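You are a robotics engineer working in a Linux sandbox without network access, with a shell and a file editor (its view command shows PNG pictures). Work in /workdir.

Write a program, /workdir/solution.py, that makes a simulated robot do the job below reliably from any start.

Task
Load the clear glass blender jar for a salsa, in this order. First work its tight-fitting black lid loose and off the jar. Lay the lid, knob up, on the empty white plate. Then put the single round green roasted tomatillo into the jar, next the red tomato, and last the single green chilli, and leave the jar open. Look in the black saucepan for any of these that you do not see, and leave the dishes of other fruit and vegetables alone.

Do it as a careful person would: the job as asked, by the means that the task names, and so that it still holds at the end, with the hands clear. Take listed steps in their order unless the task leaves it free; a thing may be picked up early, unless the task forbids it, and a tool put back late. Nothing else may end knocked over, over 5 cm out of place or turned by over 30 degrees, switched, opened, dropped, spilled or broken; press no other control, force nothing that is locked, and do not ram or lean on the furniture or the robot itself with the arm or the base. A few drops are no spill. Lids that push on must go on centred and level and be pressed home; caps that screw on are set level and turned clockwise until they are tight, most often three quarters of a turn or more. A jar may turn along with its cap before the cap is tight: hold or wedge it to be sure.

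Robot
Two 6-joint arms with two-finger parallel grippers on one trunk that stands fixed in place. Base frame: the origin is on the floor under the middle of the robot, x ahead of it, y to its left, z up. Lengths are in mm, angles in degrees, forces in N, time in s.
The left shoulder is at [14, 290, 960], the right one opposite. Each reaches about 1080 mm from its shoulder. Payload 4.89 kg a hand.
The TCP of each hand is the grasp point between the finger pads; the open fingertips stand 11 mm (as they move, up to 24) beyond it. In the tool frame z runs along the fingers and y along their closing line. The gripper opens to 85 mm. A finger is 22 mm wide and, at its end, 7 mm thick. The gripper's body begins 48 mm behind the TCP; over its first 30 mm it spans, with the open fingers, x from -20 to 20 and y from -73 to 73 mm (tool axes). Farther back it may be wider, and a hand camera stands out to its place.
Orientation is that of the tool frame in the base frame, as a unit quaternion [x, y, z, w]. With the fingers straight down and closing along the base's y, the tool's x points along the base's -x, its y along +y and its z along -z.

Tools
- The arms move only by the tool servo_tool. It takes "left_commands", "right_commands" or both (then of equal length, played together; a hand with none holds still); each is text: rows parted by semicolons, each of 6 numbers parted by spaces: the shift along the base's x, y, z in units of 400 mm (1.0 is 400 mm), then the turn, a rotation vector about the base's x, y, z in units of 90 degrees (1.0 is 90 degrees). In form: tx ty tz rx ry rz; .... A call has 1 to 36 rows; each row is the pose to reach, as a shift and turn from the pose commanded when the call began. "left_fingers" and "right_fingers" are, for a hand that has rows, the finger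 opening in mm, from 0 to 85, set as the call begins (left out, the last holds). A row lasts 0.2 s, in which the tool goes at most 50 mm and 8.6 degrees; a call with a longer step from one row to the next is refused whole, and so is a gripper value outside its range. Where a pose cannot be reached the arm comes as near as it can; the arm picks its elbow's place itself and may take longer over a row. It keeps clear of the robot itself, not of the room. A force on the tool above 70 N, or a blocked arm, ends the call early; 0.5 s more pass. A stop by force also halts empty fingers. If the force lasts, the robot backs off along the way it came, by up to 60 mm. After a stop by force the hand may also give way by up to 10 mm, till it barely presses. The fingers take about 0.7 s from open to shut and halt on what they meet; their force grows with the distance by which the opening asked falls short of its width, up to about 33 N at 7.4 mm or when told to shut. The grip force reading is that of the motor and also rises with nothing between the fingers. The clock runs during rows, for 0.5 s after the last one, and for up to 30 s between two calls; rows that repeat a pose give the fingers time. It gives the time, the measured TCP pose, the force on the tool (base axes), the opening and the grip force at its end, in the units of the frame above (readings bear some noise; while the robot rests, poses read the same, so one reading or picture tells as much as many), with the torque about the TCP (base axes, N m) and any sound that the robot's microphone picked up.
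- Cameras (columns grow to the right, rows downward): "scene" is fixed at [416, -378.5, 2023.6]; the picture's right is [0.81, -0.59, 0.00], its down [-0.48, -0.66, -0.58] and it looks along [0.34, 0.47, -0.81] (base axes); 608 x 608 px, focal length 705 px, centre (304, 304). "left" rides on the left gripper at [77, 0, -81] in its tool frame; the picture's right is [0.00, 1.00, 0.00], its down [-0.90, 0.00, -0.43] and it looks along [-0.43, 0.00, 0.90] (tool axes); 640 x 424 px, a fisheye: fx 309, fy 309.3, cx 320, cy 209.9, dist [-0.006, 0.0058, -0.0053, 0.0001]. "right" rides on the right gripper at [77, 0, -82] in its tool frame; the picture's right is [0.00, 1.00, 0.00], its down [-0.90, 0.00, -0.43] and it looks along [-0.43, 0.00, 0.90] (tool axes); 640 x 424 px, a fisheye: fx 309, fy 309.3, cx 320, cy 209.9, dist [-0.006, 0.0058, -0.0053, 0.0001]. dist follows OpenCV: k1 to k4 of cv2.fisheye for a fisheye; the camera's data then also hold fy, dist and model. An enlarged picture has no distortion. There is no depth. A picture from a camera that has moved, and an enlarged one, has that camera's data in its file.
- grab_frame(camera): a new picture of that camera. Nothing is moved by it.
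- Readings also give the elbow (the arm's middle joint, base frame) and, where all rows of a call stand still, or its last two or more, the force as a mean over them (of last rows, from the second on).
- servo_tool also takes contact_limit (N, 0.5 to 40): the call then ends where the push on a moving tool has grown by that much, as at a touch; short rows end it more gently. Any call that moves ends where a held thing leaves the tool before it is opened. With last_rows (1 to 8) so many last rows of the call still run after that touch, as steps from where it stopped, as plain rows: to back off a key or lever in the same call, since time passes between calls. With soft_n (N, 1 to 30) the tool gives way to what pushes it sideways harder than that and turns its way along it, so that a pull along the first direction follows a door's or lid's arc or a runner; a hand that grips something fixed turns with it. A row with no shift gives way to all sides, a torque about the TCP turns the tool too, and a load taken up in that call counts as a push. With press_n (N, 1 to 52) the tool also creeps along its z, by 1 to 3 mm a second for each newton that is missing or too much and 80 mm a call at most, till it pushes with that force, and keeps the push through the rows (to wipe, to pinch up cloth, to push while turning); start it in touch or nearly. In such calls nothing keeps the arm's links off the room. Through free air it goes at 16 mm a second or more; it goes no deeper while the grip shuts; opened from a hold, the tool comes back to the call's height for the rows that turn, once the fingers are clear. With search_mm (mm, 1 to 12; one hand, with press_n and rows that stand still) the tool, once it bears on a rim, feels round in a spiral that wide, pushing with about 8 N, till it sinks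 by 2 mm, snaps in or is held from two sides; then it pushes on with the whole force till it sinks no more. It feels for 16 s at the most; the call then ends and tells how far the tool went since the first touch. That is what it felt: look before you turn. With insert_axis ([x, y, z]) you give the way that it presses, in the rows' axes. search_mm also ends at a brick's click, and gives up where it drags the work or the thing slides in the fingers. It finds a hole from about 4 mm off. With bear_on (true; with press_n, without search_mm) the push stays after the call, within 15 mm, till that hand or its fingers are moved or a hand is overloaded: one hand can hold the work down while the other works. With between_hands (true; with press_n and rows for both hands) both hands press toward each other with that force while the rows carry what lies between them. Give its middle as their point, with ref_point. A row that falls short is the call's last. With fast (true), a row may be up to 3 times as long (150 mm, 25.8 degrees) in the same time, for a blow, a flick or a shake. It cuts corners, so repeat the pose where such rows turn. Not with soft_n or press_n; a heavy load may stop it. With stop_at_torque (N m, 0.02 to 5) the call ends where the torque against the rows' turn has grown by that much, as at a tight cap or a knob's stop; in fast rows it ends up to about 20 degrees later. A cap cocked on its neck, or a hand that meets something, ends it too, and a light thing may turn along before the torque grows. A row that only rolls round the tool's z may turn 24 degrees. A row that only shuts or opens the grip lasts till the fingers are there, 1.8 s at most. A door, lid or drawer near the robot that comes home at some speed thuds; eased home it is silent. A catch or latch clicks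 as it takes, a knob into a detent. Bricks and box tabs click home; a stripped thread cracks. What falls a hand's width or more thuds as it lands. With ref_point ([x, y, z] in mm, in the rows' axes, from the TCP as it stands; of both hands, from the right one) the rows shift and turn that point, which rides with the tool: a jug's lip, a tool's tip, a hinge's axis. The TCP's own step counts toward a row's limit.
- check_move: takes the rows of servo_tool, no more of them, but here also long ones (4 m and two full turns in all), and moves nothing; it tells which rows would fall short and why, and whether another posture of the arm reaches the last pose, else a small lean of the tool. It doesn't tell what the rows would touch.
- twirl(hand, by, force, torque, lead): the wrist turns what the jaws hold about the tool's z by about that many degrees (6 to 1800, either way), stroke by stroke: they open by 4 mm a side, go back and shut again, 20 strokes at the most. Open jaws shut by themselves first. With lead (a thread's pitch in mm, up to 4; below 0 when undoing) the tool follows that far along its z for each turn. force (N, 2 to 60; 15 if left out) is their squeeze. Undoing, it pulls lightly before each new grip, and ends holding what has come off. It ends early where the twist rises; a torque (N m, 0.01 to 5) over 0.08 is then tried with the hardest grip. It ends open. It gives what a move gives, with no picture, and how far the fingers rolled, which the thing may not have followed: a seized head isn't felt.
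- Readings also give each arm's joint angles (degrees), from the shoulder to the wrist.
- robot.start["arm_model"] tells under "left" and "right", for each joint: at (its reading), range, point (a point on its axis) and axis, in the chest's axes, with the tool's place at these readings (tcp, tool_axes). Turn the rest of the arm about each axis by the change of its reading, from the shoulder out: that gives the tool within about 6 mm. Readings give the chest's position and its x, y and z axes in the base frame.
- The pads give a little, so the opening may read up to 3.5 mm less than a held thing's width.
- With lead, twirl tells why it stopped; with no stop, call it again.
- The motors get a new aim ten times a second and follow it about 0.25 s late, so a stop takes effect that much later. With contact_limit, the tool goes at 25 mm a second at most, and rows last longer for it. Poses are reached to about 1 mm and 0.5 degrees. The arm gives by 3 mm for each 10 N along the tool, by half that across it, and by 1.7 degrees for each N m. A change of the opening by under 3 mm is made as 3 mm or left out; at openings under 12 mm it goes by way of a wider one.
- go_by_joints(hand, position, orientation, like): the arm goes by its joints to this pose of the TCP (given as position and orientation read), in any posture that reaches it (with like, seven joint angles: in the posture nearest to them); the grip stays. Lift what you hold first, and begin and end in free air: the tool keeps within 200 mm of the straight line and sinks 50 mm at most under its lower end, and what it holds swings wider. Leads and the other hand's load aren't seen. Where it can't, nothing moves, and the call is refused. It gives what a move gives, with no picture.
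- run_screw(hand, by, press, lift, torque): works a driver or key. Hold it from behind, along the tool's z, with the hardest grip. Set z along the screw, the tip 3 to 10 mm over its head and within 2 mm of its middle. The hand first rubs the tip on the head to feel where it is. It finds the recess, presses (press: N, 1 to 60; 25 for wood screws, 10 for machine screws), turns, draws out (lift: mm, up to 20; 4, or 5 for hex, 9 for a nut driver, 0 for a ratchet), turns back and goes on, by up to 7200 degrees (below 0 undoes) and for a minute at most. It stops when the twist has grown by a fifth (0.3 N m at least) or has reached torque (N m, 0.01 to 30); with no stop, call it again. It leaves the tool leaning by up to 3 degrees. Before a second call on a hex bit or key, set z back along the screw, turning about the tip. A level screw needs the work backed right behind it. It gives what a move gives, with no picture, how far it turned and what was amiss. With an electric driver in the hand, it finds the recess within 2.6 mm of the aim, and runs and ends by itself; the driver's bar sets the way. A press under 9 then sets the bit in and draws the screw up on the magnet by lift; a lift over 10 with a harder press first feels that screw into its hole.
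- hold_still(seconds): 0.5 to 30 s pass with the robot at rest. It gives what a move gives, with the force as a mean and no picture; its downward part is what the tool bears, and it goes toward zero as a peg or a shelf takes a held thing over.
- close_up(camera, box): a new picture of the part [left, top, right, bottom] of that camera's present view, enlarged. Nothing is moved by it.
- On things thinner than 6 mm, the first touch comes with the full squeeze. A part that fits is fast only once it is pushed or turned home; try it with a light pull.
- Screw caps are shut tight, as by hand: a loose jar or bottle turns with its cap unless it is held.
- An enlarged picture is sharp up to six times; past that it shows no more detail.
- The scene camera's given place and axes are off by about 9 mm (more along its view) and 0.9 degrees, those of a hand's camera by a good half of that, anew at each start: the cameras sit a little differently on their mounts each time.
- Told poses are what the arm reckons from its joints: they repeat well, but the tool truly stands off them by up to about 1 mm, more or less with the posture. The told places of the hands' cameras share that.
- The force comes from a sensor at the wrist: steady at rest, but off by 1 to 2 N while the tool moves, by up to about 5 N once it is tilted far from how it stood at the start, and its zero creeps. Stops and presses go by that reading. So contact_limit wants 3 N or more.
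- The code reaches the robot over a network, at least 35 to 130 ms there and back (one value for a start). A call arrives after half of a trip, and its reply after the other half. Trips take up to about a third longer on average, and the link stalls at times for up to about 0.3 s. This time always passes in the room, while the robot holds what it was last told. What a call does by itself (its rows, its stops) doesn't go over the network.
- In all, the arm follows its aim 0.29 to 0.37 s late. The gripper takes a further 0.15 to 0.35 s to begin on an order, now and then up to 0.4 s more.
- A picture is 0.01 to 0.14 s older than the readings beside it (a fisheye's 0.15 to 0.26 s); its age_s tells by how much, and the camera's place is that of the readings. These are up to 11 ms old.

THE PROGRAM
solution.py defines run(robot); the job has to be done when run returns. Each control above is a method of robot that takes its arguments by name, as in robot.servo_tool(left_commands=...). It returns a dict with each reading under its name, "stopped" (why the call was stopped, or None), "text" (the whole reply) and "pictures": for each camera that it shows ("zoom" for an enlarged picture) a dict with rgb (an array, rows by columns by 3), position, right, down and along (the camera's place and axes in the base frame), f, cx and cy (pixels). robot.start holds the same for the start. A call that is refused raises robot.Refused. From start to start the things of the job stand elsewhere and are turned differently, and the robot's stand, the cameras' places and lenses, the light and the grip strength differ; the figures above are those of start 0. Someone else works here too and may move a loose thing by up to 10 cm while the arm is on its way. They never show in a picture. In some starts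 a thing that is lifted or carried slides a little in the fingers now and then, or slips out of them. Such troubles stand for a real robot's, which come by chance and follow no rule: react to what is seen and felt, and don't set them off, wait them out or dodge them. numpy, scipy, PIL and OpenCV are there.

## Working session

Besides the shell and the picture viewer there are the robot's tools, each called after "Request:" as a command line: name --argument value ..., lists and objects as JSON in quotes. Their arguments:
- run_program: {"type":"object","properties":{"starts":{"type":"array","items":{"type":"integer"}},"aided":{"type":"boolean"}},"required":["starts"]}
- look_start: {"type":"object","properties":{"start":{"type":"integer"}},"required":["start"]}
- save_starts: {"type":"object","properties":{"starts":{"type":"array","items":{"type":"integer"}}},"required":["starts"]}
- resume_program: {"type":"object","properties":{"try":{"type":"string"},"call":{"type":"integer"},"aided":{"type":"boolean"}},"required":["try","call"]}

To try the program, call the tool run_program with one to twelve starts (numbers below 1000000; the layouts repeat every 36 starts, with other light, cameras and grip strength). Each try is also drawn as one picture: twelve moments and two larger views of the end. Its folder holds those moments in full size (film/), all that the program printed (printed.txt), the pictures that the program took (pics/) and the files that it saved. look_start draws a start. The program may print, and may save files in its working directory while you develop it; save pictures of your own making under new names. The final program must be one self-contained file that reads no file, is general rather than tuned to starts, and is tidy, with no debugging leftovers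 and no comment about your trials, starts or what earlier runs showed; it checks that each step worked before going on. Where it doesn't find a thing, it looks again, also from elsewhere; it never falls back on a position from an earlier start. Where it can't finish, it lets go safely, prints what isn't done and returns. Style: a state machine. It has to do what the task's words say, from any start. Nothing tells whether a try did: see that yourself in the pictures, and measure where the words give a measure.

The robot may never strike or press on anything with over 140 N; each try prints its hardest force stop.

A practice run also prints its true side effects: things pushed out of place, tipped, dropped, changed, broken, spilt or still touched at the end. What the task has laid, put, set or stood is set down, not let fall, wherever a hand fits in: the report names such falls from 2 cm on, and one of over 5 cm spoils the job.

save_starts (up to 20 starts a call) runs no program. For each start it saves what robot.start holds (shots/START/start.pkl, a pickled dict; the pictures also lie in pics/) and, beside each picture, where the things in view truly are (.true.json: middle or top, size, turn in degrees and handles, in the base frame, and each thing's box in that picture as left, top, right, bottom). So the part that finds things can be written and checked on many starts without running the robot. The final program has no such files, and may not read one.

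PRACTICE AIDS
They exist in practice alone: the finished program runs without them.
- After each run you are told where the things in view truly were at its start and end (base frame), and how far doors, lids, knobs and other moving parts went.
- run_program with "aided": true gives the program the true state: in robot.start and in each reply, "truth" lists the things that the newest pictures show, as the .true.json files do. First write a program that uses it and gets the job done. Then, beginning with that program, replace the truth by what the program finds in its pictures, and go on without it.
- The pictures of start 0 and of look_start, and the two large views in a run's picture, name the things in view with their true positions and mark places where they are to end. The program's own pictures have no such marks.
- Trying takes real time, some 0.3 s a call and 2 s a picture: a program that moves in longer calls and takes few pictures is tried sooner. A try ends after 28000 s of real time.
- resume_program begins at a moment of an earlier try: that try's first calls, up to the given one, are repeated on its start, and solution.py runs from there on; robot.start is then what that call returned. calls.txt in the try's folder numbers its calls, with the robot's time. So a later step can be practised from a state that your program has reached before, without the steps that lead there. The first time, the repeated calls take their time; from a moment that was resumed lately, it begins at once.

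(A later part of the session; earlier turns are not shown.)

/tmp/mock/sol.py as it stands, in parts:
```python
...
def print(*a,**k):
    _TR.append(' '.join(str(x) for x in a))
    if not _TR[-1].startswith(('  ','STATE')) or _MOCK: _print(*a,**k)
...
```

View /workdir/ends_079.png

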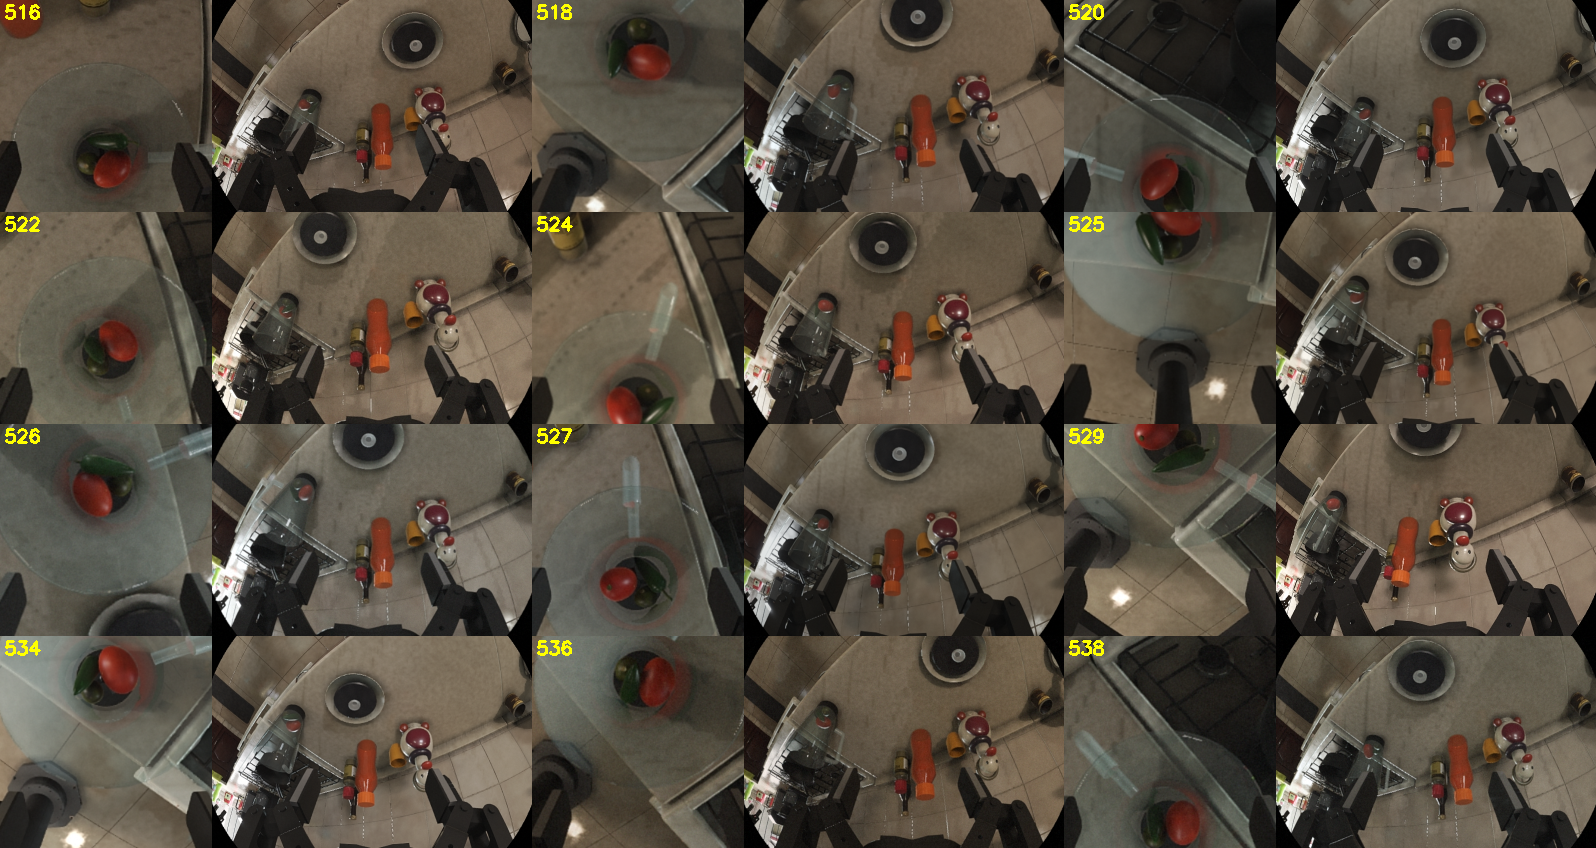

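```bash
cd /workdir && for d in runs/04[0-9]* runs/05* runs/06[01]*; do n=$(wc -l < $d/solution.py); if [ $n -lt 60 ]; then echo "== $d"; cat $d/solution.py | cut -c1-200; echo "--"; head -c 700 $d/printed.txt; fi; done | head -330
```

```text
== runs/040_start231
def run(robot):
    s=robot.start
    print(s['clock'], s['right_opening'], s['right_grip_force'])
    r=robot.hold_still(seconds=0.5)
    print(r['clock'], r['right_opening'], r['right_grip_force'])
--
200.5 47.9 2.1
201.6 41.7 0.0
== runs/041_start231
def run(robot):
    s=robot.start
    print(s['clock'], s['right_opening'], s['right_grip_force'])
    r=robot.hold_still(seconds=0.5)
    print(r['clock'], r['right_opening'], r['right_grip_force'])
--
198.5 50.4 0.1
199.6 50.4 0.0
== runs/042_start231
def run(robot):
    def f(o):
        r=robot.servo_tool(right_commands="0 0 0 0 0 0",right_fingers=o)
        r2=robot.hold_still(seconds=0.5)
        print(o,'->',r['right_opening'], r['right_grip_force'],(r['stopped'] or '')[20:50],'|',r2['right_opening'], r2['right_grip_force'],r.get('heard'))
    for o in (47,56,46,56,47,56,45,56,47,56,44,56,47,56): f(o)
--
47 -> 47.6 0.3  | 47.6 0.9 None
56 -> 56.3 0.1  | 56.3 0.1 None
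46 -> 46.8 1.0  | 46.8 0.3 None
56 -> 56.8 0.1  | 56.8 0.1 None
47 -> 46.8 0.8  | 46.8 0.3 None
56 -> 56.0 0.1  | 56.0 0.0 None
45 -> 45.9 3.0  | 45.9 3.3 None
56 -> 56.3 0.0  | 56.3 0.1 None
47 -> 47.6 0.1  | 47.6 0.1 None
56 -> 56.3 0.1  | 56.3 0.0 None
44 -> 45.6 0.1 ght hand): the held thing left | 45.6 0.0 None
56 -> 56.3 0.1  | 56.3 0.1 None
47 -> 47.6 0.1  | 47.6 0.2 None
56 -> 56.3 0.2  | 56.3 0.1 None
== runs/043_start228
def run(robot):
    s=robot.start
    print(s['clock'], s['right_opening'], s['right_grip_force'])
    r=robot.hold_still(seconds=0.5)
    print(r['clock'], r['right_opening'], r['right_grip_force'])
--
169.2 44.4 13.4
170.3 44.4 13.8
== runs/044_start230
def run(robot):
    s=robot.start
    print(s['clock'], s['right_opening'], s['right_grip_force'])
    r=robot.hold_still(seconds=0.5)
    print(r['clock'], r['right_opening'], r['right_grip_force'])
--
201.8 44.1 6.7
202.9 43.7 7.1
== runs/045_start228
def run(robot):
    s=robot.start
    print(s['clock'], s['right_opening'], s['right_grip_force'])
    r=robot.hold_still(seconds=0.5)
    print(r['clock'], r['right_opening'], r['right_grip_force'])
--
166.0 50.0 0.2
167.3 50.0 0.0
== runs/046_start231
def run(robot):
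    def f(o):
        r=robot.servo_tool(right_commands="0 0 0 0 0 0",right_fingers=o)
        print(o,'->',r['right_opening'], r['right_grip_force'],r['right_wrist_force'],r['text'][:400] if r['stopped'] else '')
    f(70); robot.grab_frame(camera='right')
    f(50); f(47.5); robot.grab_frame(camera='right')
    f(56);f(44); robot.grab_frame(camera='right')
    f(70); robot.grab_frame(camera='right')
    for o in (50,47,44,41,38): f(o)
    f(70); robot.grab_frame(camera='right')
--
70 -> 70.3 0.0 [-0.1, 0.8, 0.2] 
50 -> 50.4 0.1 [-0.1, 1.1, 0.5] 
47.5 -> 47.6 0.7 [-0.2, 1.1, 0.3] 
56 -> 56.3 0.2 [-0.4, 1.1, 0.4] 
44 -> 44.8 6.5 [-0.1, 0.9, 1.1] 
70 -> 70.3 0.1 [-0.2, 1.2, 0.3] 
50 -> 50.4 0.2 [-0.3, 1.3, 0.4] 
47 -> 47.6 0.5 [-0.2, 1.1, 0.5] 
44 -> 44.0 0.0 [0.4, 1.1, 0.3] clock: 211.9
left_position: [500.1, 469.7, 1340.2]
left_orientation: [0.29, 0.917, -0.083, 0.263]
left_wrist_force: [-1.3, 1.7, 1.7]
left_mean force: [-1.16, 1.43, 1.59]
left_wrist_torque: [-0.18, -0.05, 0.0]
left_opening: 84.8
left_grip_force: 0.0
left_joint angles: [-42.3, -16.9, 0.0, 82.0, 72.9, 58.9, -75.2]
left_elbow: [-27.1, 331.8, 1366.9]
right_position: [850.2, -254.4, 979.5]
right_orienta
41== runs/047_start231
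import numpy as np, cv2
def tools(robot,h='right'):
    def f(o):
        r=robot.servo_tool(**{h+'_commands':"0 0 0 0 0 0",h+'_fingers':o})
        return '%.1f/%.1f%s'%(r[h+'_opening'], r[h+'_grip_force'],'L' if r['stopped'] else '')
    def width():
        f(70); robot.hold_still(seconds=0.5)
        im=robot.grab_frame(camera=h)['pictures'][h]['rgb'].astype(float)[190:424,200:440]
        m=((im[...,0]>1.8*im[...,1])&(im[...,0]>50)).astype(np.uint8)
        n,l,s,_=cv2.connectedComponentsWithStats(m); k=1+np.argmax(s[1:,4])
        return round(np.sort((l==k).sum(1))[-20:].mean(),1)
    return f,width
def run(robot):
    f,width=tools(robot)
    w0=width(); print('w',w0)
    for t in (46.5,46,45.5,45,44.5,44,43.5,43,42):
        o=[]
        for k in range(6):
            f(56); f(50); o.append(f(t))
        w=width(); print(t,*o,'w',w)
        if w<w0-3: break
--
w 133.8
46.5 46.8/1.3 46.8/0.6 47.3/0.2 47.3/0.6 46.8/1.0 46.8/1.1 w 134.4
46 46.5/2.2 45.6/4.7 45.6/4.4 46.8/1.5 45.9/0.0L 45.9/0.1 w 120.4
== runs/048_start231
import numpy as np, cv2
def tools(robot,h='right'):
    def f(o):
        r=robot.servo_tool(**{h+'_commands':"0 0 0 0 0 0",h+'_fingers':o})
        return '%.1f/%.1f%s'%(r[h+'_opening'], r[h+'_grip_force'],'L' if r['stopped'] else '')
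    def width():
        f(70); robot.hold_still(seconds=0.5)
        im=robot.grab_frame(camera=h)['pictures'][h]['rgb'].astype(float)[190:424,200:440]
        m=((im[...,0]>1.8*im[...,1])&(im[...,0]>50)).astype(np.uint8)
        n,l,s,_=cv2.connectedComponentsWithStats(m); k=1+np.argmax(s[1:,4])
        return round(np.sort((l==k).sum(1))[-20:].mean(),1)
    return f,width
def series(robot,plans,n=12,h='right'):
    f,width=tools(robot,h)
    w0=width(); print('w',w0)
    for name,plan in plans:
        o=[]
        for k in range(n):
            o.append(plan(f))
            if k%2==1 or 'L' in o[-1]:
                w=width()
                if w<w0-2.5: print(name,*o,'DENT',w); return
        print(name,*o,'w',w)
def run(robot):
    def seq(*a):
        return (str(a), lambda f:[f(x) for x in a][-1])
    series(robot,[seq(70,50,41.3),seq(70,41.3)],n=16)
--
w 133.8
(70, 50, 41.3) 43.7/0.0L DENT 118.4
== runs/049_start231
import numpy as np, cv2
def tools(robot,h='right'):
    def f(o):
        r=robot.servo_tool(**{h+'_commands':"0 0 0 0 0 0",h+'_fingers':o})
        return '%.1f/%.1f%s'%(r[h+'_opening'], r[h+'_grip_force'],'L' if r['stopped'] else '')
    def width():
        f(70); robot.hold_still(seconds=0.5)
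        im=robot.grab_frame(camera=h)['pictures'][h]['rgb'].astype(float)[190:424,200:440]
        m=((im[...,0]>1.8*im[...,1])&(im[...,0]>50)).astype(np.uint8)
        n,l,s,_=cv2.connectedComponentsWithStats(m); k=1+np.argmax(s[1:,4])
        return round(np.sort((l==k).sum(1))[-20:].mean(),1)
    return f,width
def series(robot,plans,n=12,h='right'):
    f,width=tools(robot,h)
    w0=width(); print('w',w0)
    for name,plan in plans:
        o=[]
        for k in range(n):
            o.append(plan(f))
            if k%2==1 or 'L' in o[-1]:
                w=width()
                if w<w0-2.5: print(name,*o,'DENT',w); return
        print(name,*o,'w',w)
def run(robot):
    def seq(*a):
        return (str(a), lambda f:[f(x) for x in a][-1])
    series(robot,[seq(70,47),seq(70,46),seq(70,45),seq(70,44),seq(70,43),seq(70,41.3),seq(70,38)],n=8)
--
w 133.8
(70, 47) 47.6/0.1 47.6/0.5 47.6/0.4 47.6/0.0 47.6/0.1 47.6/0.1 47.6/0.0 47.6/0.1 w 134.2
(70, 46) 45.9/0.1L DENT 121.3
== runs/050_start231
import numpy as np, cv2
def tools(robot,h='right'):
    def f(o):
        r=robot.servo_tool(**{h+'_commands':"0 0 0 0 0 0",h+'_fingers':o})
        return '%.1f/%.1f%s'%(r[h+'_opening'], r[h+'_grip_force'],'L' if r['stopped'] else '')
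    def width():
        f(70); robot.hold_still(seconds=0.5)
        im=robot.grab_frame(camera=h)['pictures'][h]['rgb'].astype(float)[190:424,200:440]
        m=((im[...,0]>1.8*im[...,1])&(im[...,0]>50)).astype(np.uint8)
        n,l,s,_=cv2.connectedComponentsWithStats(m); k=1+np.argmax(s[1:,4])
        return round(np.sort((l==k).sum(1))[-20:].mean(),1)
    return f,width
def series(robot,plans,n=12,h='right'):
    f,width=tools(robot,h)
    w0=width(); print('w',w0)
    for name,plan in plans:
        o=[]
        for k in range(n):
            o.append(plan(f))
            if k%2==1 or 'L' in o[-1]:
                w=width()
                if w<w0-2.5: print(name,*o,'DENT',w); return
        print(name,*o,'w',w)
def run(robot):
    def seq(*a):
        return (str(a), lambda f:[f(x) for x in a][-1])
    series(robot,[seq(70,40),seq(70,39),seq(70,38),seq(70,37),seq(70,0)],n=8)
--
w 133.8
(70, 40) 42.0/9.1 40.3/0.1L DENT 111.4
== runs/051_start231
import numpy as np, cv2
def tools(robot,h='right'):
    def f(o):
        r=robot.servo_tool(**{h+'_commands':"0 0 0 0 0 0",h+'_fingers':o})
        return '%.1f/%.1f%s'%(r[h+'_opening'], r[h+'_grip_force'],'L' if r['stopped'] else '')
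    def width():
        f(70); robot.hold_still(seconds=0.5)
        im=robot.grab_frame(camera=h)['pictures'][h]['rgb'].astype(float)[190:424,200:440]
        m=((im[...,0]>1.8*im[...,1])&(im[...,0]>50)).astype(np.uint8)
        n,l,s,_=cv2.connectedComponentsWithStats(m); k=1+np.argmax(s[1:,4])
        return round(np.sort((l==k).sum(1))[-20:].mean(),1)
    return f,width
def series(robot,plans,n=12,h='right'):
    f,width=tools(robot,h)
    w0=width(); print('w',w0)
    for name,plan in plans:
        o=[]
        for k in range(n):
            o.append(plan(f))
            if k%2==1 or 'L' in o[-1]:
                w=width()
                if w<w0-2.5: print(name,*o,'DENT',w); return
        print(name,*o,'w',w)
def run(robot):
    def seq(*a):
        return (str(a), lambda f:'>'.join([f(x) for x in a][-2:]))
    series(robot,[seq(58,52,47.3,43),seq(58,52,47.3,41.5)],n=12)
--
w 133.8
(58, 52, 47.3, 43) 47.6/0.1>44.8/7.5 47.3/0.3>44.8/8.4 47.3/0.7>44.8/6.0 47.3/0.0>48.4/0.0 DENT 117.7
== runs/052_start231
import numpy as np, cv2
def tools(robot,h='right'):
    def f(o):
        r=robot.servo_tool(**{h+'_commands':"0 0 0 0 0 0",h+'_fingers':o})
        return '%.1f/%.1f%s'%(r[h+'_opening'], r[h+'_grip_force'],'L' if r['stopped'] else '')
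    def width():
        f(70); robot.hold_still(seconds=0.5)
        im=robot.grab_frame(camera=h)['pictures'][h]['rgb'].astype(float)[190:424,200:440]
        m=((im[...,0]>1.8*im[...,1])&(im[...,0]>50)).astype(np.uint8)
        n,l,s,_=cv2.connectedComponentsWithStats(m); k=1+np.argmax(s[1:,4])
        return round(np.sort((l==k).sum(1))[-20:].mean(),1)
    return f,width
def series(robot,plans,n=12,h='right'):
    f,width=tools(robot,h)
    w0=width(); print('w',w0)
    for name,plan in plans:
        o=[]
        for k in range(n):
            o.append(plan(f))
            if k%2==1 or 'L' in o[-1]:
                w=width()
                if w<w0-2.5: print(name,*o,'DENT',w); return
        print(name,*o,'w',w)
def run(robot):
    def s(r): return '%.1f/%.1f%s'%(r['right_opening'], r['right_grip_force'],'L' if r['stopped'] else '')
    n=[0]
    def plan(f):
        f(58); f(50); n[0]+=1
        t=robot.hold_still(seconds=0.5)['clock']
        r=robot.servo_tool(right_commands="0 0 %.5f 0 0 0"%(0.0008*(-1)**n[0]),right_fingers=42.5)
        o=['%.1fs'%(r['clock']-t),s(r)]
        for k in range(3): o.append(s(robot.hold_still(seconds=0.5)))
        return '\n'+' '.join(o)
    series(robot,[('move',plan)],n=20)
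--
w 133.8
move 
1.1s 44.8/7.5 44.8/8.0 44.8/7.7 44.8/7.6 
2.3s 42.8/0.0L 42.8/0.0 42.8/0.1 42.8/0.1 DENT 116.4
== runs/053_start221
import numpy as np, cv2
def tools(robot,h='right'):
    def f(o):
        r=robot.servo_tool(**{h+'_commands':"0 0 0 0 0 0",h+'_fingers':o})
        return '%.1f/%.1f%s'%(r[h+'_opening'], r[h+'_grip_force'],'L' if r['stopped'] else '')
    def width():
        f(70); robot.hold_still(seconds=0.5)
        im=robot.grab_frame(camera=h)['pictures'][h]['rgb'].astype(float)[190:424,200:440]
        m=((im[...,0]>1.8*im[...,1])&(im[...,0]>50)).astype(np.uint8)
        n,l,s,_=cv2.connectedComponentsWithStats(m); k=1+np.argmax(s[1:,4])
        return round(np.sort((l==k).sum(1))[-20:].mean(),1)
    return f,width
def series(robot,plans,n=12,h='right'):
    f,width=tools(robot,h)
    w0=width(); print('w',w0)
    for name,plan in plans:
        o=[]
        for k in range(n):
            o.append(plan(f))
            if k%2==1 or 'L' in o[-1]:
                w=width()
                if w<w0-2.5: print(name,*o,'DENT',w); return
        print(name,*o,'w',w)
def run(robot):
    def seq(*a):
        return (str(a), lambda f:[f(x) for x in a][-1])
    series(robot,[seq(58,50,41.3),seq(58,46)],n=20)
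--
w 133.0
(58, 50, 41.3) 44.5/11.2 44.5/11.0 DENT 127.5
== runs/054_start221
import numpy as np, cv2
def tools(robot,h='right'):
    def f(o):
        r=robot.servo_tool(**{h+'_commands':"0 0 0 0 0 0",h+'_fingers':o})
        return '%.1f/%.1f%s'%(r[h+'_opening'], r[h+'_grip_force'],'L' if r['stopped'] else '')
    def width():
        f(70); robot.hold_still(seconds=0.5)
        im=robot.grab_frame(camera=h)['pictures'][h]['rgb'].astype(float)[190:424,200:440]
```

```bash
cd /workdir && for d in runs/05[4-9]* runs/06[01]*; do echo "== $d"; sed -n '/^def run/,$p' $d/solution.py | cut -c1-190 | head -16; echo "--"; head -c 1100 $d/printed.txt; done | head -230
```

```text
== runs/054_start221
def run(robot):
    def seq(*a):
        return (str(a), lambda f:[f(x) for x in a][-1])
    series(robot,[seq(58,50,44),seq(58,46),seq(58,50,41.3)],n=16)
--
w 134.9
(58, 50, 44) 44.5/29.5L 45.2/5.9 44.5/0.1L DENT 123.2
== runs/055_start221
def run(robot):
    def s(r): return '%.1f/%.1f%s'%(r['right_opening'], r['right_grip_force'],'L' if r['stopped'] else '')
    def plan(f):
        f(58); f(50)
        t=robot.servo_tool(right_commands="0 0 0.01 0 0 0")['clock']
        r=robot.servo_tool(right_commands="0 0 -0.01 0 0 0",right_fingers=44)
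        o=['%.1fs'%(r['clock']-t),s(r)]
        for k in range(3): o.append(s(robot.hold_still(seconds=0.5)))
        return '\n'+' '.join(o)
    series(robot,[('move',plan)],n=20)
--
w 134.9
move 
1.6s 44.5/0.0 45.5/3.6 45.5/4.2 45.5/4.2 
1.5s 45.5/4.1 45.5/4.2 45.5/4.5 45.5/4.6 
1.6s 45.5/3.6 45.5/3.6 45.5/3.4 45.5/3.8 
1.5s 45.5/4.5 45.5/4.1 45.5/4.4 45.5/4.4 
1.5s 45.5/4.3 45.5/4.5 45.5/4.4 45.5/4.7 
1.5s 45.5/4.5 45.5/3.8 45.5/4.4 45.5/4.1 
1.5s 45.5/4.3 45.5/4.0 45.5/4.5 45.5/4.1 
1.5s 45.5/3.3 45.5/4.1 45.5/4.4 45.5/4.3 
1.6s 45.5/4.4 45.5/4.4 45.5/4.1 45.5/3.8 
1.5s 45.5/3.7 45.5/3.8 45.5/3.9 45.5/4.2 
1.6s 45.5/4.3 45.5/3.7 45.5/4.3 45.5/3.9 
1.6s 45.2/4.4 45.5/4.0 45.5/3.5 45.5/3.1 
1.5s 45.2/3.5 45.2/4.0 45.2/3.8 45.2/4.3 
1.5s 45.2/3.7 45.2/4.3 45.2/4.5 45.2/3.8 
1.5s 45.5/5.1 45.5/4.2 45.5/4.4 45.5/4.3 
1.5s 45.5/3.0 45.5/3.7 45.5/4.6 45.2/3.5 
1.5s 45.5/3.8 45.5/5.0 45.5/4.4 45.5/4.6 
1.5s 45.5/3.7 45.5/3.5 45.5/4.1 45.5/3.7 
1.5s 45.5/4.0 45.5/4.8 45.5/4.7 45.5/4.2 
1.5s 45.5/4.0 45.5/4.5 45.5/4.1 45.5/4.5 w 131.5
== runs/056_start231
def run(robot):
    def s(r): return '%.1f/%.1f%s'%(r['right_opening'], r['right_grip_force'],'L' if r['stopped'] else '')
    def move(a,b):
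        def plan(f):
            f(a)
            t=robot.servo_tool(right_commands="0 0 0.01 0 0 0")['clock']
            r=robot.servo_tool(right_commands="0 0 -0.01 0 0 0",right_fingers=b)
            return '%.1fs:'%(r['clock']-t)+s(r)+'>'+s(robot.hold_still(seconds=0.5))
        return (('move',a,b),plan)
    def still(a,b):
        def plan(f):
            f(a); t=robot.hold_still(seconds=0.5)['clock']
            r=robot.servo_tool(right_commands="0 0 0 0 0 0;0 0 0 0 0 0;0 0 0 0 0 0;0 0 0 0 0 0;0 0 0 0 0 0",right_fingers=b)
            return '%.1fs:'%(r['clock']-t)+s(r)
        return (('still',a,b),plan)
    series(robot,[move(51,44),move(70,44),still(51,44)],n=16)
--
w 133.8
('move', 51, 44) 1.5s:45.6/0.0>44.0/0.0 1.6s:44.0/0.0>44.0/0.0 1.5s:44.0/0.0>44.0/0.0 1.6s:44.0/0.1>44.0/0.0 DENT 118.0
== runs/057_start231
def run(robot):
    T=[robot.start['clock']]
    def c(rows,o=None,**k):
        if o is not None: k['right_fingers']=o
        r=robot.servo_tool(right_commands=rows,**k); d=r['clock']-T[0]; T[0]=r['clock']
        return '%s:%.1fs %.1f/%.1f%s|'%(o,d,r['right_opening'],r['right_grip_force'],'L' if r['stopped'] else '')
    Z="0 0 0 0 0 0"
    c(Z,70); c("0 0 0.07 0 0 0;0 0 0.14 0 0 0")
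    print('still',*[c(Z,o) for o in (None,60,50,48,46,45,44.5,41.5,38,36,39,41,42,50)])
    print('move1',*[c("0 0 %.3f 0 0 0"%(0.01*(-1)**i),o) for i,o in enumerate((None,None,60,50,48,46,42,70,10,70))])
    print('still2',*[c(Z+';'+Z,o) for o in (None,60,50,48,46,42,85,10,85)])
    print('fast',*[c("0 0 %.3f 0 0 0"%(0.01*(-1)**i),o,fast=True) for i,o in enumerate((None,None,60,50,10,70))])
    r=robot.servo_tool(right_commands=Z,right_fingers=68.5); print(r['text'][-500:])
--
still None:0.9s 70.3/0.1| 60:1.3s 60.5/0.1| 50:1.1s 50.4/0.1| 48:1.6s 47.3/0.0| 46:0.9s 47.3/0.0| 45:1.6s 44.5/0.0| 44.5:0.9s 44.5/0.1| 41.5:1.6s 41.2/0.0| 38:1.5s 38.4/0.0| 36:1.6s 35.3/0.1| 39:1.5s 39.2/0.1| 41:1.6s 42.3/0.0| 42:0.9s 42.3/0.0| 50:1.3s 50.4/0.0|
move1 None:1.0s 50.4/0.1| None:0.9s 50.4/0.1| 60:1.6s 60.5/0.0| 50:1.5s 50.4/0.0| 48:1.6s 47.3/0.0| 46:0.9s 47.3/0.1| 42:1.5s 42.3/0.0| 70:1.6s 70.3/0.0| 10:1.5s 10.1/0.1| 70:1.6s 70.8/0.0|
still2 None:1.1s 70.8/0.0| 60:1.5s 59.6/0.0| 50:1.5s 49.6/0.1| 48:1.1s 49.6/0.0| 46:1.1s 45.6/0.0| 42:1.8s 41.7/0.1| 85:1.7s 85.1/0.0| 10:1.9s 10.1/0.0| 85:2.1s 85.1/0.1|
fast None:0.9s 85.1/0.0| None:0.9s 85.1/0.1| 60:1.6s 60.5/0.0| 50:1.5s 50.4/0.0| 10:1.5s 10.4/0.1| 70:1.6s 70.3/0.1|
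ht_position: [850.4, -254.6, 1035.2]
right_orientation: [-0.702, 0.711, 0.032, 0.028]
right_wrist_force: [0.1, 1.3, 0.4]
right_mean force: [0.1, 1.28, 0.42]
right_wrist_torque: [-0.19, 0.01, 0.03]
right_opening: 70.3
right_grip_force: 0.1
right_joint angles: [0.8, 45.3, 0.0, 42.1, 87.1, 85.1, -88.6]
right_elbow: [362.0, -409.0, 1259.0]
right joints allow a== runs/058_start231
def run(robot):
    def s(r): return '%.1f/%.1f%s'%(r['right_opening'], r['right_grip_force'],'L' if r['stopped'] else '')
    def wedge(o):
        def plan(f):
            f(60); robot.servo_tool(right_commands="0 0 0.075 0 0 0"); a=f(o)
            r=robot.servo_tool(right_commands=';'.join("0 0 %.4f 0 0 0"%(-0.075*k/10) for k in range(1,11)))
            q=robot.hold_still(seconds=0.5)
            return '%s>%s>%s Fz%.1f z%.1f|'%(a,s(r),s(q),q['right_wrist_force'][2],q['right_position'][2])
        return (('wedge',o),plan)
    series(robot,[wedge(45.5),wedge(44.5),wedge(43.5)],n=8)
--
w 133.8
('wedge', 45.5) 45.1/0.0>45.9/2.4>45.9/2.2 Fz3.1 z980.1| 45.9/0.2>44.8/8.0>44.8/7.4 Fz8.4 z983.3| 45.1/0.0>45.9/3.1>45.9/2.7 Fz3.1 z980.3| 45.9/0.0>45.9/2.2>45.9/1.8 Fz0.3 z979.5| 45.6/0.1>45.1/5.4>45.1/5.6 Fz5.7 z981.8| 45.6/0.0>45.9/2.0>45.9/1.9 Fz2.0 z980.0| 45.9/0.0>45.6/3.0>45.6/3.0 Fz4.0 z980.6| 45.6/0.1>45.9/2.6>45.9/2.4 Fz1.9 z980.1| w 134.1
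('wedge', 44.5) 44.8/0.1>44.8/6.7>44.8/6.0 Fz6.4 z983.0| 44.5/0.1>45.1/4.6>45.6/4.3 Fz4.2 z981.3| 44.0/0.0>45.1/3.7>45.1/3.6 Fz4.8 z981.2| 45.1/0.0>45.1/5.4>45.1/4.5 Fz4.9 z981.1| 44.8/0.0>45.1/5.1>45.1/4.5 Fz5.0 z981.7| 44.8/0.1>44.8/0.0>44.8/0.2 Fz0.3 z979.3| 44.8/0.1>44.8/0.0>44.8/0.0 Fz0.4 z979.8| 44.8/0.1>44.8/0.0>44.8/0.1 Fz0.6 z979.7| w 125.8
('wedge', 43.5) 43.7/0.0>43.7/0.0>43.7/0.1 Fz0.5 z979.6| 43.7/0.1>43.7/0.0>43.7/0.1 Fz0.8 z979.4| 43.7/0.1>43.7/0.1>43.7/0.1 Fz0.4 z979.5| 43.7/0.1>43.7/0.1>43.7/0.0 Fz0.7 z979.8| 43.7/0.0>43.7/0.0>43.7/0.1 Fz0.6 z979.6| 43.7/0.1>43.7/0.0>43.7/0.0 Fz0.5 z979.7| 43.7/0.1>43.7/0.0>43.7/0.0 Fz0.6 z979.4| 43.7/0.1>43.7/0.1>43.7/0.0 Fz0.6 z979.8| DENT 124.8
== runs/059_start141
def run(robot):
    Job(robot).run()
CYCLES=14
def PLAN(f,d,hand):
    st=f(54.6)
    for k in range(3):
        st|=f(min(d.opening(hand),d.asked[hand])-3.5)
        if d.grip_force(hand)>3.2: break
    return st

def _series(self,hand,kind):
    d=self.driver; robot=d.robot
    def f(o):
        st=d.servo(hand,np.zeros((1,6)),o); return st
    def width():
        f(70); robot.hold_still(seconds=0.5)
--
2 45.9/4 43.9/0L .. 45.9/4 43.9/0L w0.913
== runs/059_start172
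def run(robot):
    Job(robot).run()
CYCLES=14
def PLAN(f,d,hand):
    st=f(54.6)
    for k in range(3):
        st|=f(min(d.opening(hand),d.asked[hand])-3.5)
        if d.grip_force(hand)>3.2: break
    return st

def _series(self,hand,kind):
    d=self.driver; robot=d.robot
    def f(o):
        st=d.servo(hand,np.zeros((1,6)),o); return st
    def width():
        f(70); robot.hold_still(seconds=0.5)
--
14 45.9/7 46.5/5 .. 45.9/7 45.9/7 w1.067
== runs/059_start221
def run(robot):
    Job(robot).run()
CYCLES=14
def PLAN(f,d,hand):
    st=f(54.6)
    for k in range(3):
        st|=f(min(d.opening(hand),d.asked[hand])-3.5)
        if d.grip_force(hand)>3.2: break
    return st

def _series(self,hand,kind):
    d=self.driver; robot=d.robot
    def f(o):
        st=d.servo(hand,np.zeros((1,6)),o); return st
    def width():
        f(70); robot.hold_still(seconds=0.5)
--
14 46.0/4 44.7/8 .. 45.2/8 45.2/8 w0.962
== runs/059_start228
def run(robot):
    Job(robot).run()
CYCLES=14
def PLAN(f,d,hand):
    st=f(54.6)
    for k in range(3):
        st|=f(min(d.opening(hand),d.asked[hand])-3.5)
        if d.grip_force(hand)>3.2: break
    return st

def _series(self,hand,kind):
    d=self.driver; robot=d.robot
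    def f(o):
        st=d.servo(hand,np.zeros((1,6)),o); return st
    def width():
        f(70); robot.hold_still(seconds=0.5)
--
1 47.2/14L .. 47.2/14L w0.765
== runs/059_start230
def run(robot):
    Job(robot).run()
CYCLES=14
def PLAN(f,d,hand):
    st=f(54.6)
    for k in range(3):
        st|=f(min(d.opening(hand),d.asked[hand])-3.5)
        if d.grip_force(hand)>3.2: break
    return st

def _series(self,hand,kind):
    d=self.driver; robot=d.robot
    def f(o):
        st=d.servo(hand,np.zeros((1,6)),o); return st
    def width():
        f(70); robot.hold_still(seconds=0.5)
--
6 45.6/1L 45.1/5 .. 41.6/24 44.1/0 w0.913
== runs/059_start231
def run(robot):
    Job(robot).run()
CYCLES=14
def PLAN(f,d,hand):
    st=f(54.6)
    for k in range(3):
        st|=f(min(d.opening(hand),d.asked[hand])-3.5)
        if d.grip_force(hand)>3.2: break
    return st

def _series(self,hand,kind):
    d=self.driver; robot=d.robot
    def f(o):
        st=d.servo(hand,np.zeros((1,6)),o); return st
    def width():
        f(70); robot.hold_still(seconds=0.5)
--
2 39.2/18 43.7/0 .. 39.2/18 43.7/0 w0.891
== runs/059_start57
def run(robot):
    Job(robot).run()
CYCLES=14
def PLAN(f,d,hand):
    st=f(54.6)
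    for k in range(3):
        st|=f(min(d.opening(hand),d.asked[hand])-3.5)
        if d.grip_force(hand)>3.2: break
    return st
```

```bash
cd /workdir && cat > solution.py <<'EOF'
def run(robot):
    s = robot.start
    print(s["clock"], s["right_opening"], s["right_grip_force"], s.get("stopped"))
EOF
```

```text
(no output)
```

Request:
resume_program --try "079_start526" --call 167

```text
start 526: the program ran to its end; ended at 244 s after 0 calls; force stops 0; side effects: plum tomato broken; plum tomato is still touched; picture: runs/080_start526/film.png
truly, at the start (base frame, mm): blender jar middle [735.0, 207.0, 1017.0], turned -172.0 degrees; blender lid middle [759.0, 211.0, 1150.0], turned -172.0 degrees; enamel plate middle [769.0, 502.0, 911.0], turned -175.0 degrees; roasted tomatillo middle [889.0, -285.0, 964.0], turned -93.0 degrees; plum tomato middle [851.0, -205.0, 972.0], turned -95.0 degrees; jalapeno chilli middle [1002.0, 163.0, 911.0], turned 173.0 degrees
truly, at the end (base frame, mm): blender jar middle [738.0, 207.0, 1017.0], turned -172.0 degrees; blender lid middle [769.0, 503.0, 927.0], turned -112.0 degrees; enamel plate middle [769.0, 502.0, 911.0], turned -175.0 degrees; roasted tomatillo middle [737.0, 214.0, 937.0], turned -167.0 degrees; plum tomato middle [850.0, -205.0, 972.0], turned -94.0 degrees; jalapeno chilli middle [905.0, 305.0, 911.0], turned 156.0 degrees; saucepan middle [903.0, -308.0, 1005.0], turned -52.0 degrees; oven light button middle [640.0, -230.0, 830.0], slid to -0.0 (shut 0.0, open 4.0); oven knob middle [637.0, -165.0, 834.0], turned to 0.0 degrees (shut 0.0, open 240.0); front left burner knob middle [636.0, -375.0, 836.0], turned to 0.0 degrees (shut 0.0, open 160.0); comal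 griddle middle [982.0, -569.0, 959.0], turned -68.0 degrees; back left burner knob middle [636.0, -463.0, 836.0], turned to 0.0 degrees (shut 0.0, open 160.0); blender rotor middle [762.0, 210.0, 928.0], turned to 0.9 degrees (shut 0.0, open 360.0); centre burner knob middle [636.0, -551.0, 836.0], turned to 0.0 degrees (shut 0.0, open 160.0)
truly, parts that move: blender rotor turns from 0 (shut) to 360 (open) degrees: -0 at the start, -0 to 0.9 on the way, 0.9 at the end; pot drawer slides from 0 (shut) to 350 (open) mm: 0 at the start, 0 to 0 on the way, 0 at the end; pan drawer slides from 0 (shut) to 350 (open) mm: 0 at the start, 0 to 0 on the way, 0 at the end; oven knob turns from 0 (shut) to 240 (open) degrees: 0 at the start, 0 to 0 on the way, 0 at the end; oven light button slides from 0 (shut) to 4 (open) mm: -0 at the start, -0 to -0 on the way, -0 at the end; front left burner knob turns from 0 (shut) to 160 (open) degrees: 0 at the start, 0 to 0 on the way, 0 at the end; back left burner knob turns from 0 (shut) to 160 (open) degrees: 0 at the start, 0 to 0 on the way, 0 at the end; centre burner knob turns from 0 (shut) to 160 (open) degrees: 0 at the start, 0 to 0 on the way, 0 at the end
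244.2 42.0 2.0 None
```

```bash
cd /workdir && cp final_076.py solution.py && md5sum solution.py runs/079_start538/solution.py && awk 'length>120' solution.py | wc -l && grep -n "open(\|pickle\|truth\|imwrite\|TODO\|DEV\|debug" solution.py; grep -n "print(" solution.py; python - <<'EOF'
import ast,re
s=open('solution.py').read(); t=ast.parse(s)
names=set()
for n in ast.walk(t):
    if isinstance(n,(ast.FunctionDef,ast.ClassDef)): names.add(n.name)
    if isinstance(n,(ast.Import,ast.ImportFrom)): names|={a.asname or a.name for a in n.names}
for n in t.body:
    if isinstance(n,ast.Assign): names|={x.id for tg in n.targets for x in ast.walk(tg) if isinstance(x,ast.Name)}
print('unused:',[n for n in names if len(re.findall(r'\b'+n+r'\b',s))<2])
EOF
grep -c "Could not" runs/07[689]_*/printed.txt | grep -v ":0"
```

```text
a3d2553857a60220048a3c0de26625c1  solution.py
a3d2553857a60220048a3c0de26625c1  runs/079_start538/solution.py
0
1312:                print(f"Could not {state.value}: {trouble}.")
1317:        print("Not done: " + "; ".join(self.undone()) + "." if self.undone() else "The jar is loaded and open.")
1979:                    print(f"Could not draw the {hand} hand back: {trouble}.")
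1997:                print(f"Could not put the load down: {trouble}.")
unused: []
runs/078_start514/printed.txt:1
```

```bash
cd /workdir && md5sum solution.py final_076.py && python3 -m py_compile solution.py && echo compiled && wc -l solution.py && grep -nE "open\(|pickle|truth|imwrite|\.save\(" solution.py | head
```

```text
a3d2553857a60220048a3c0de26625c1  solution.py
a3d2553857a60220048a3c0de26625c1  final_076.py
compiled
2003 solution.py
```

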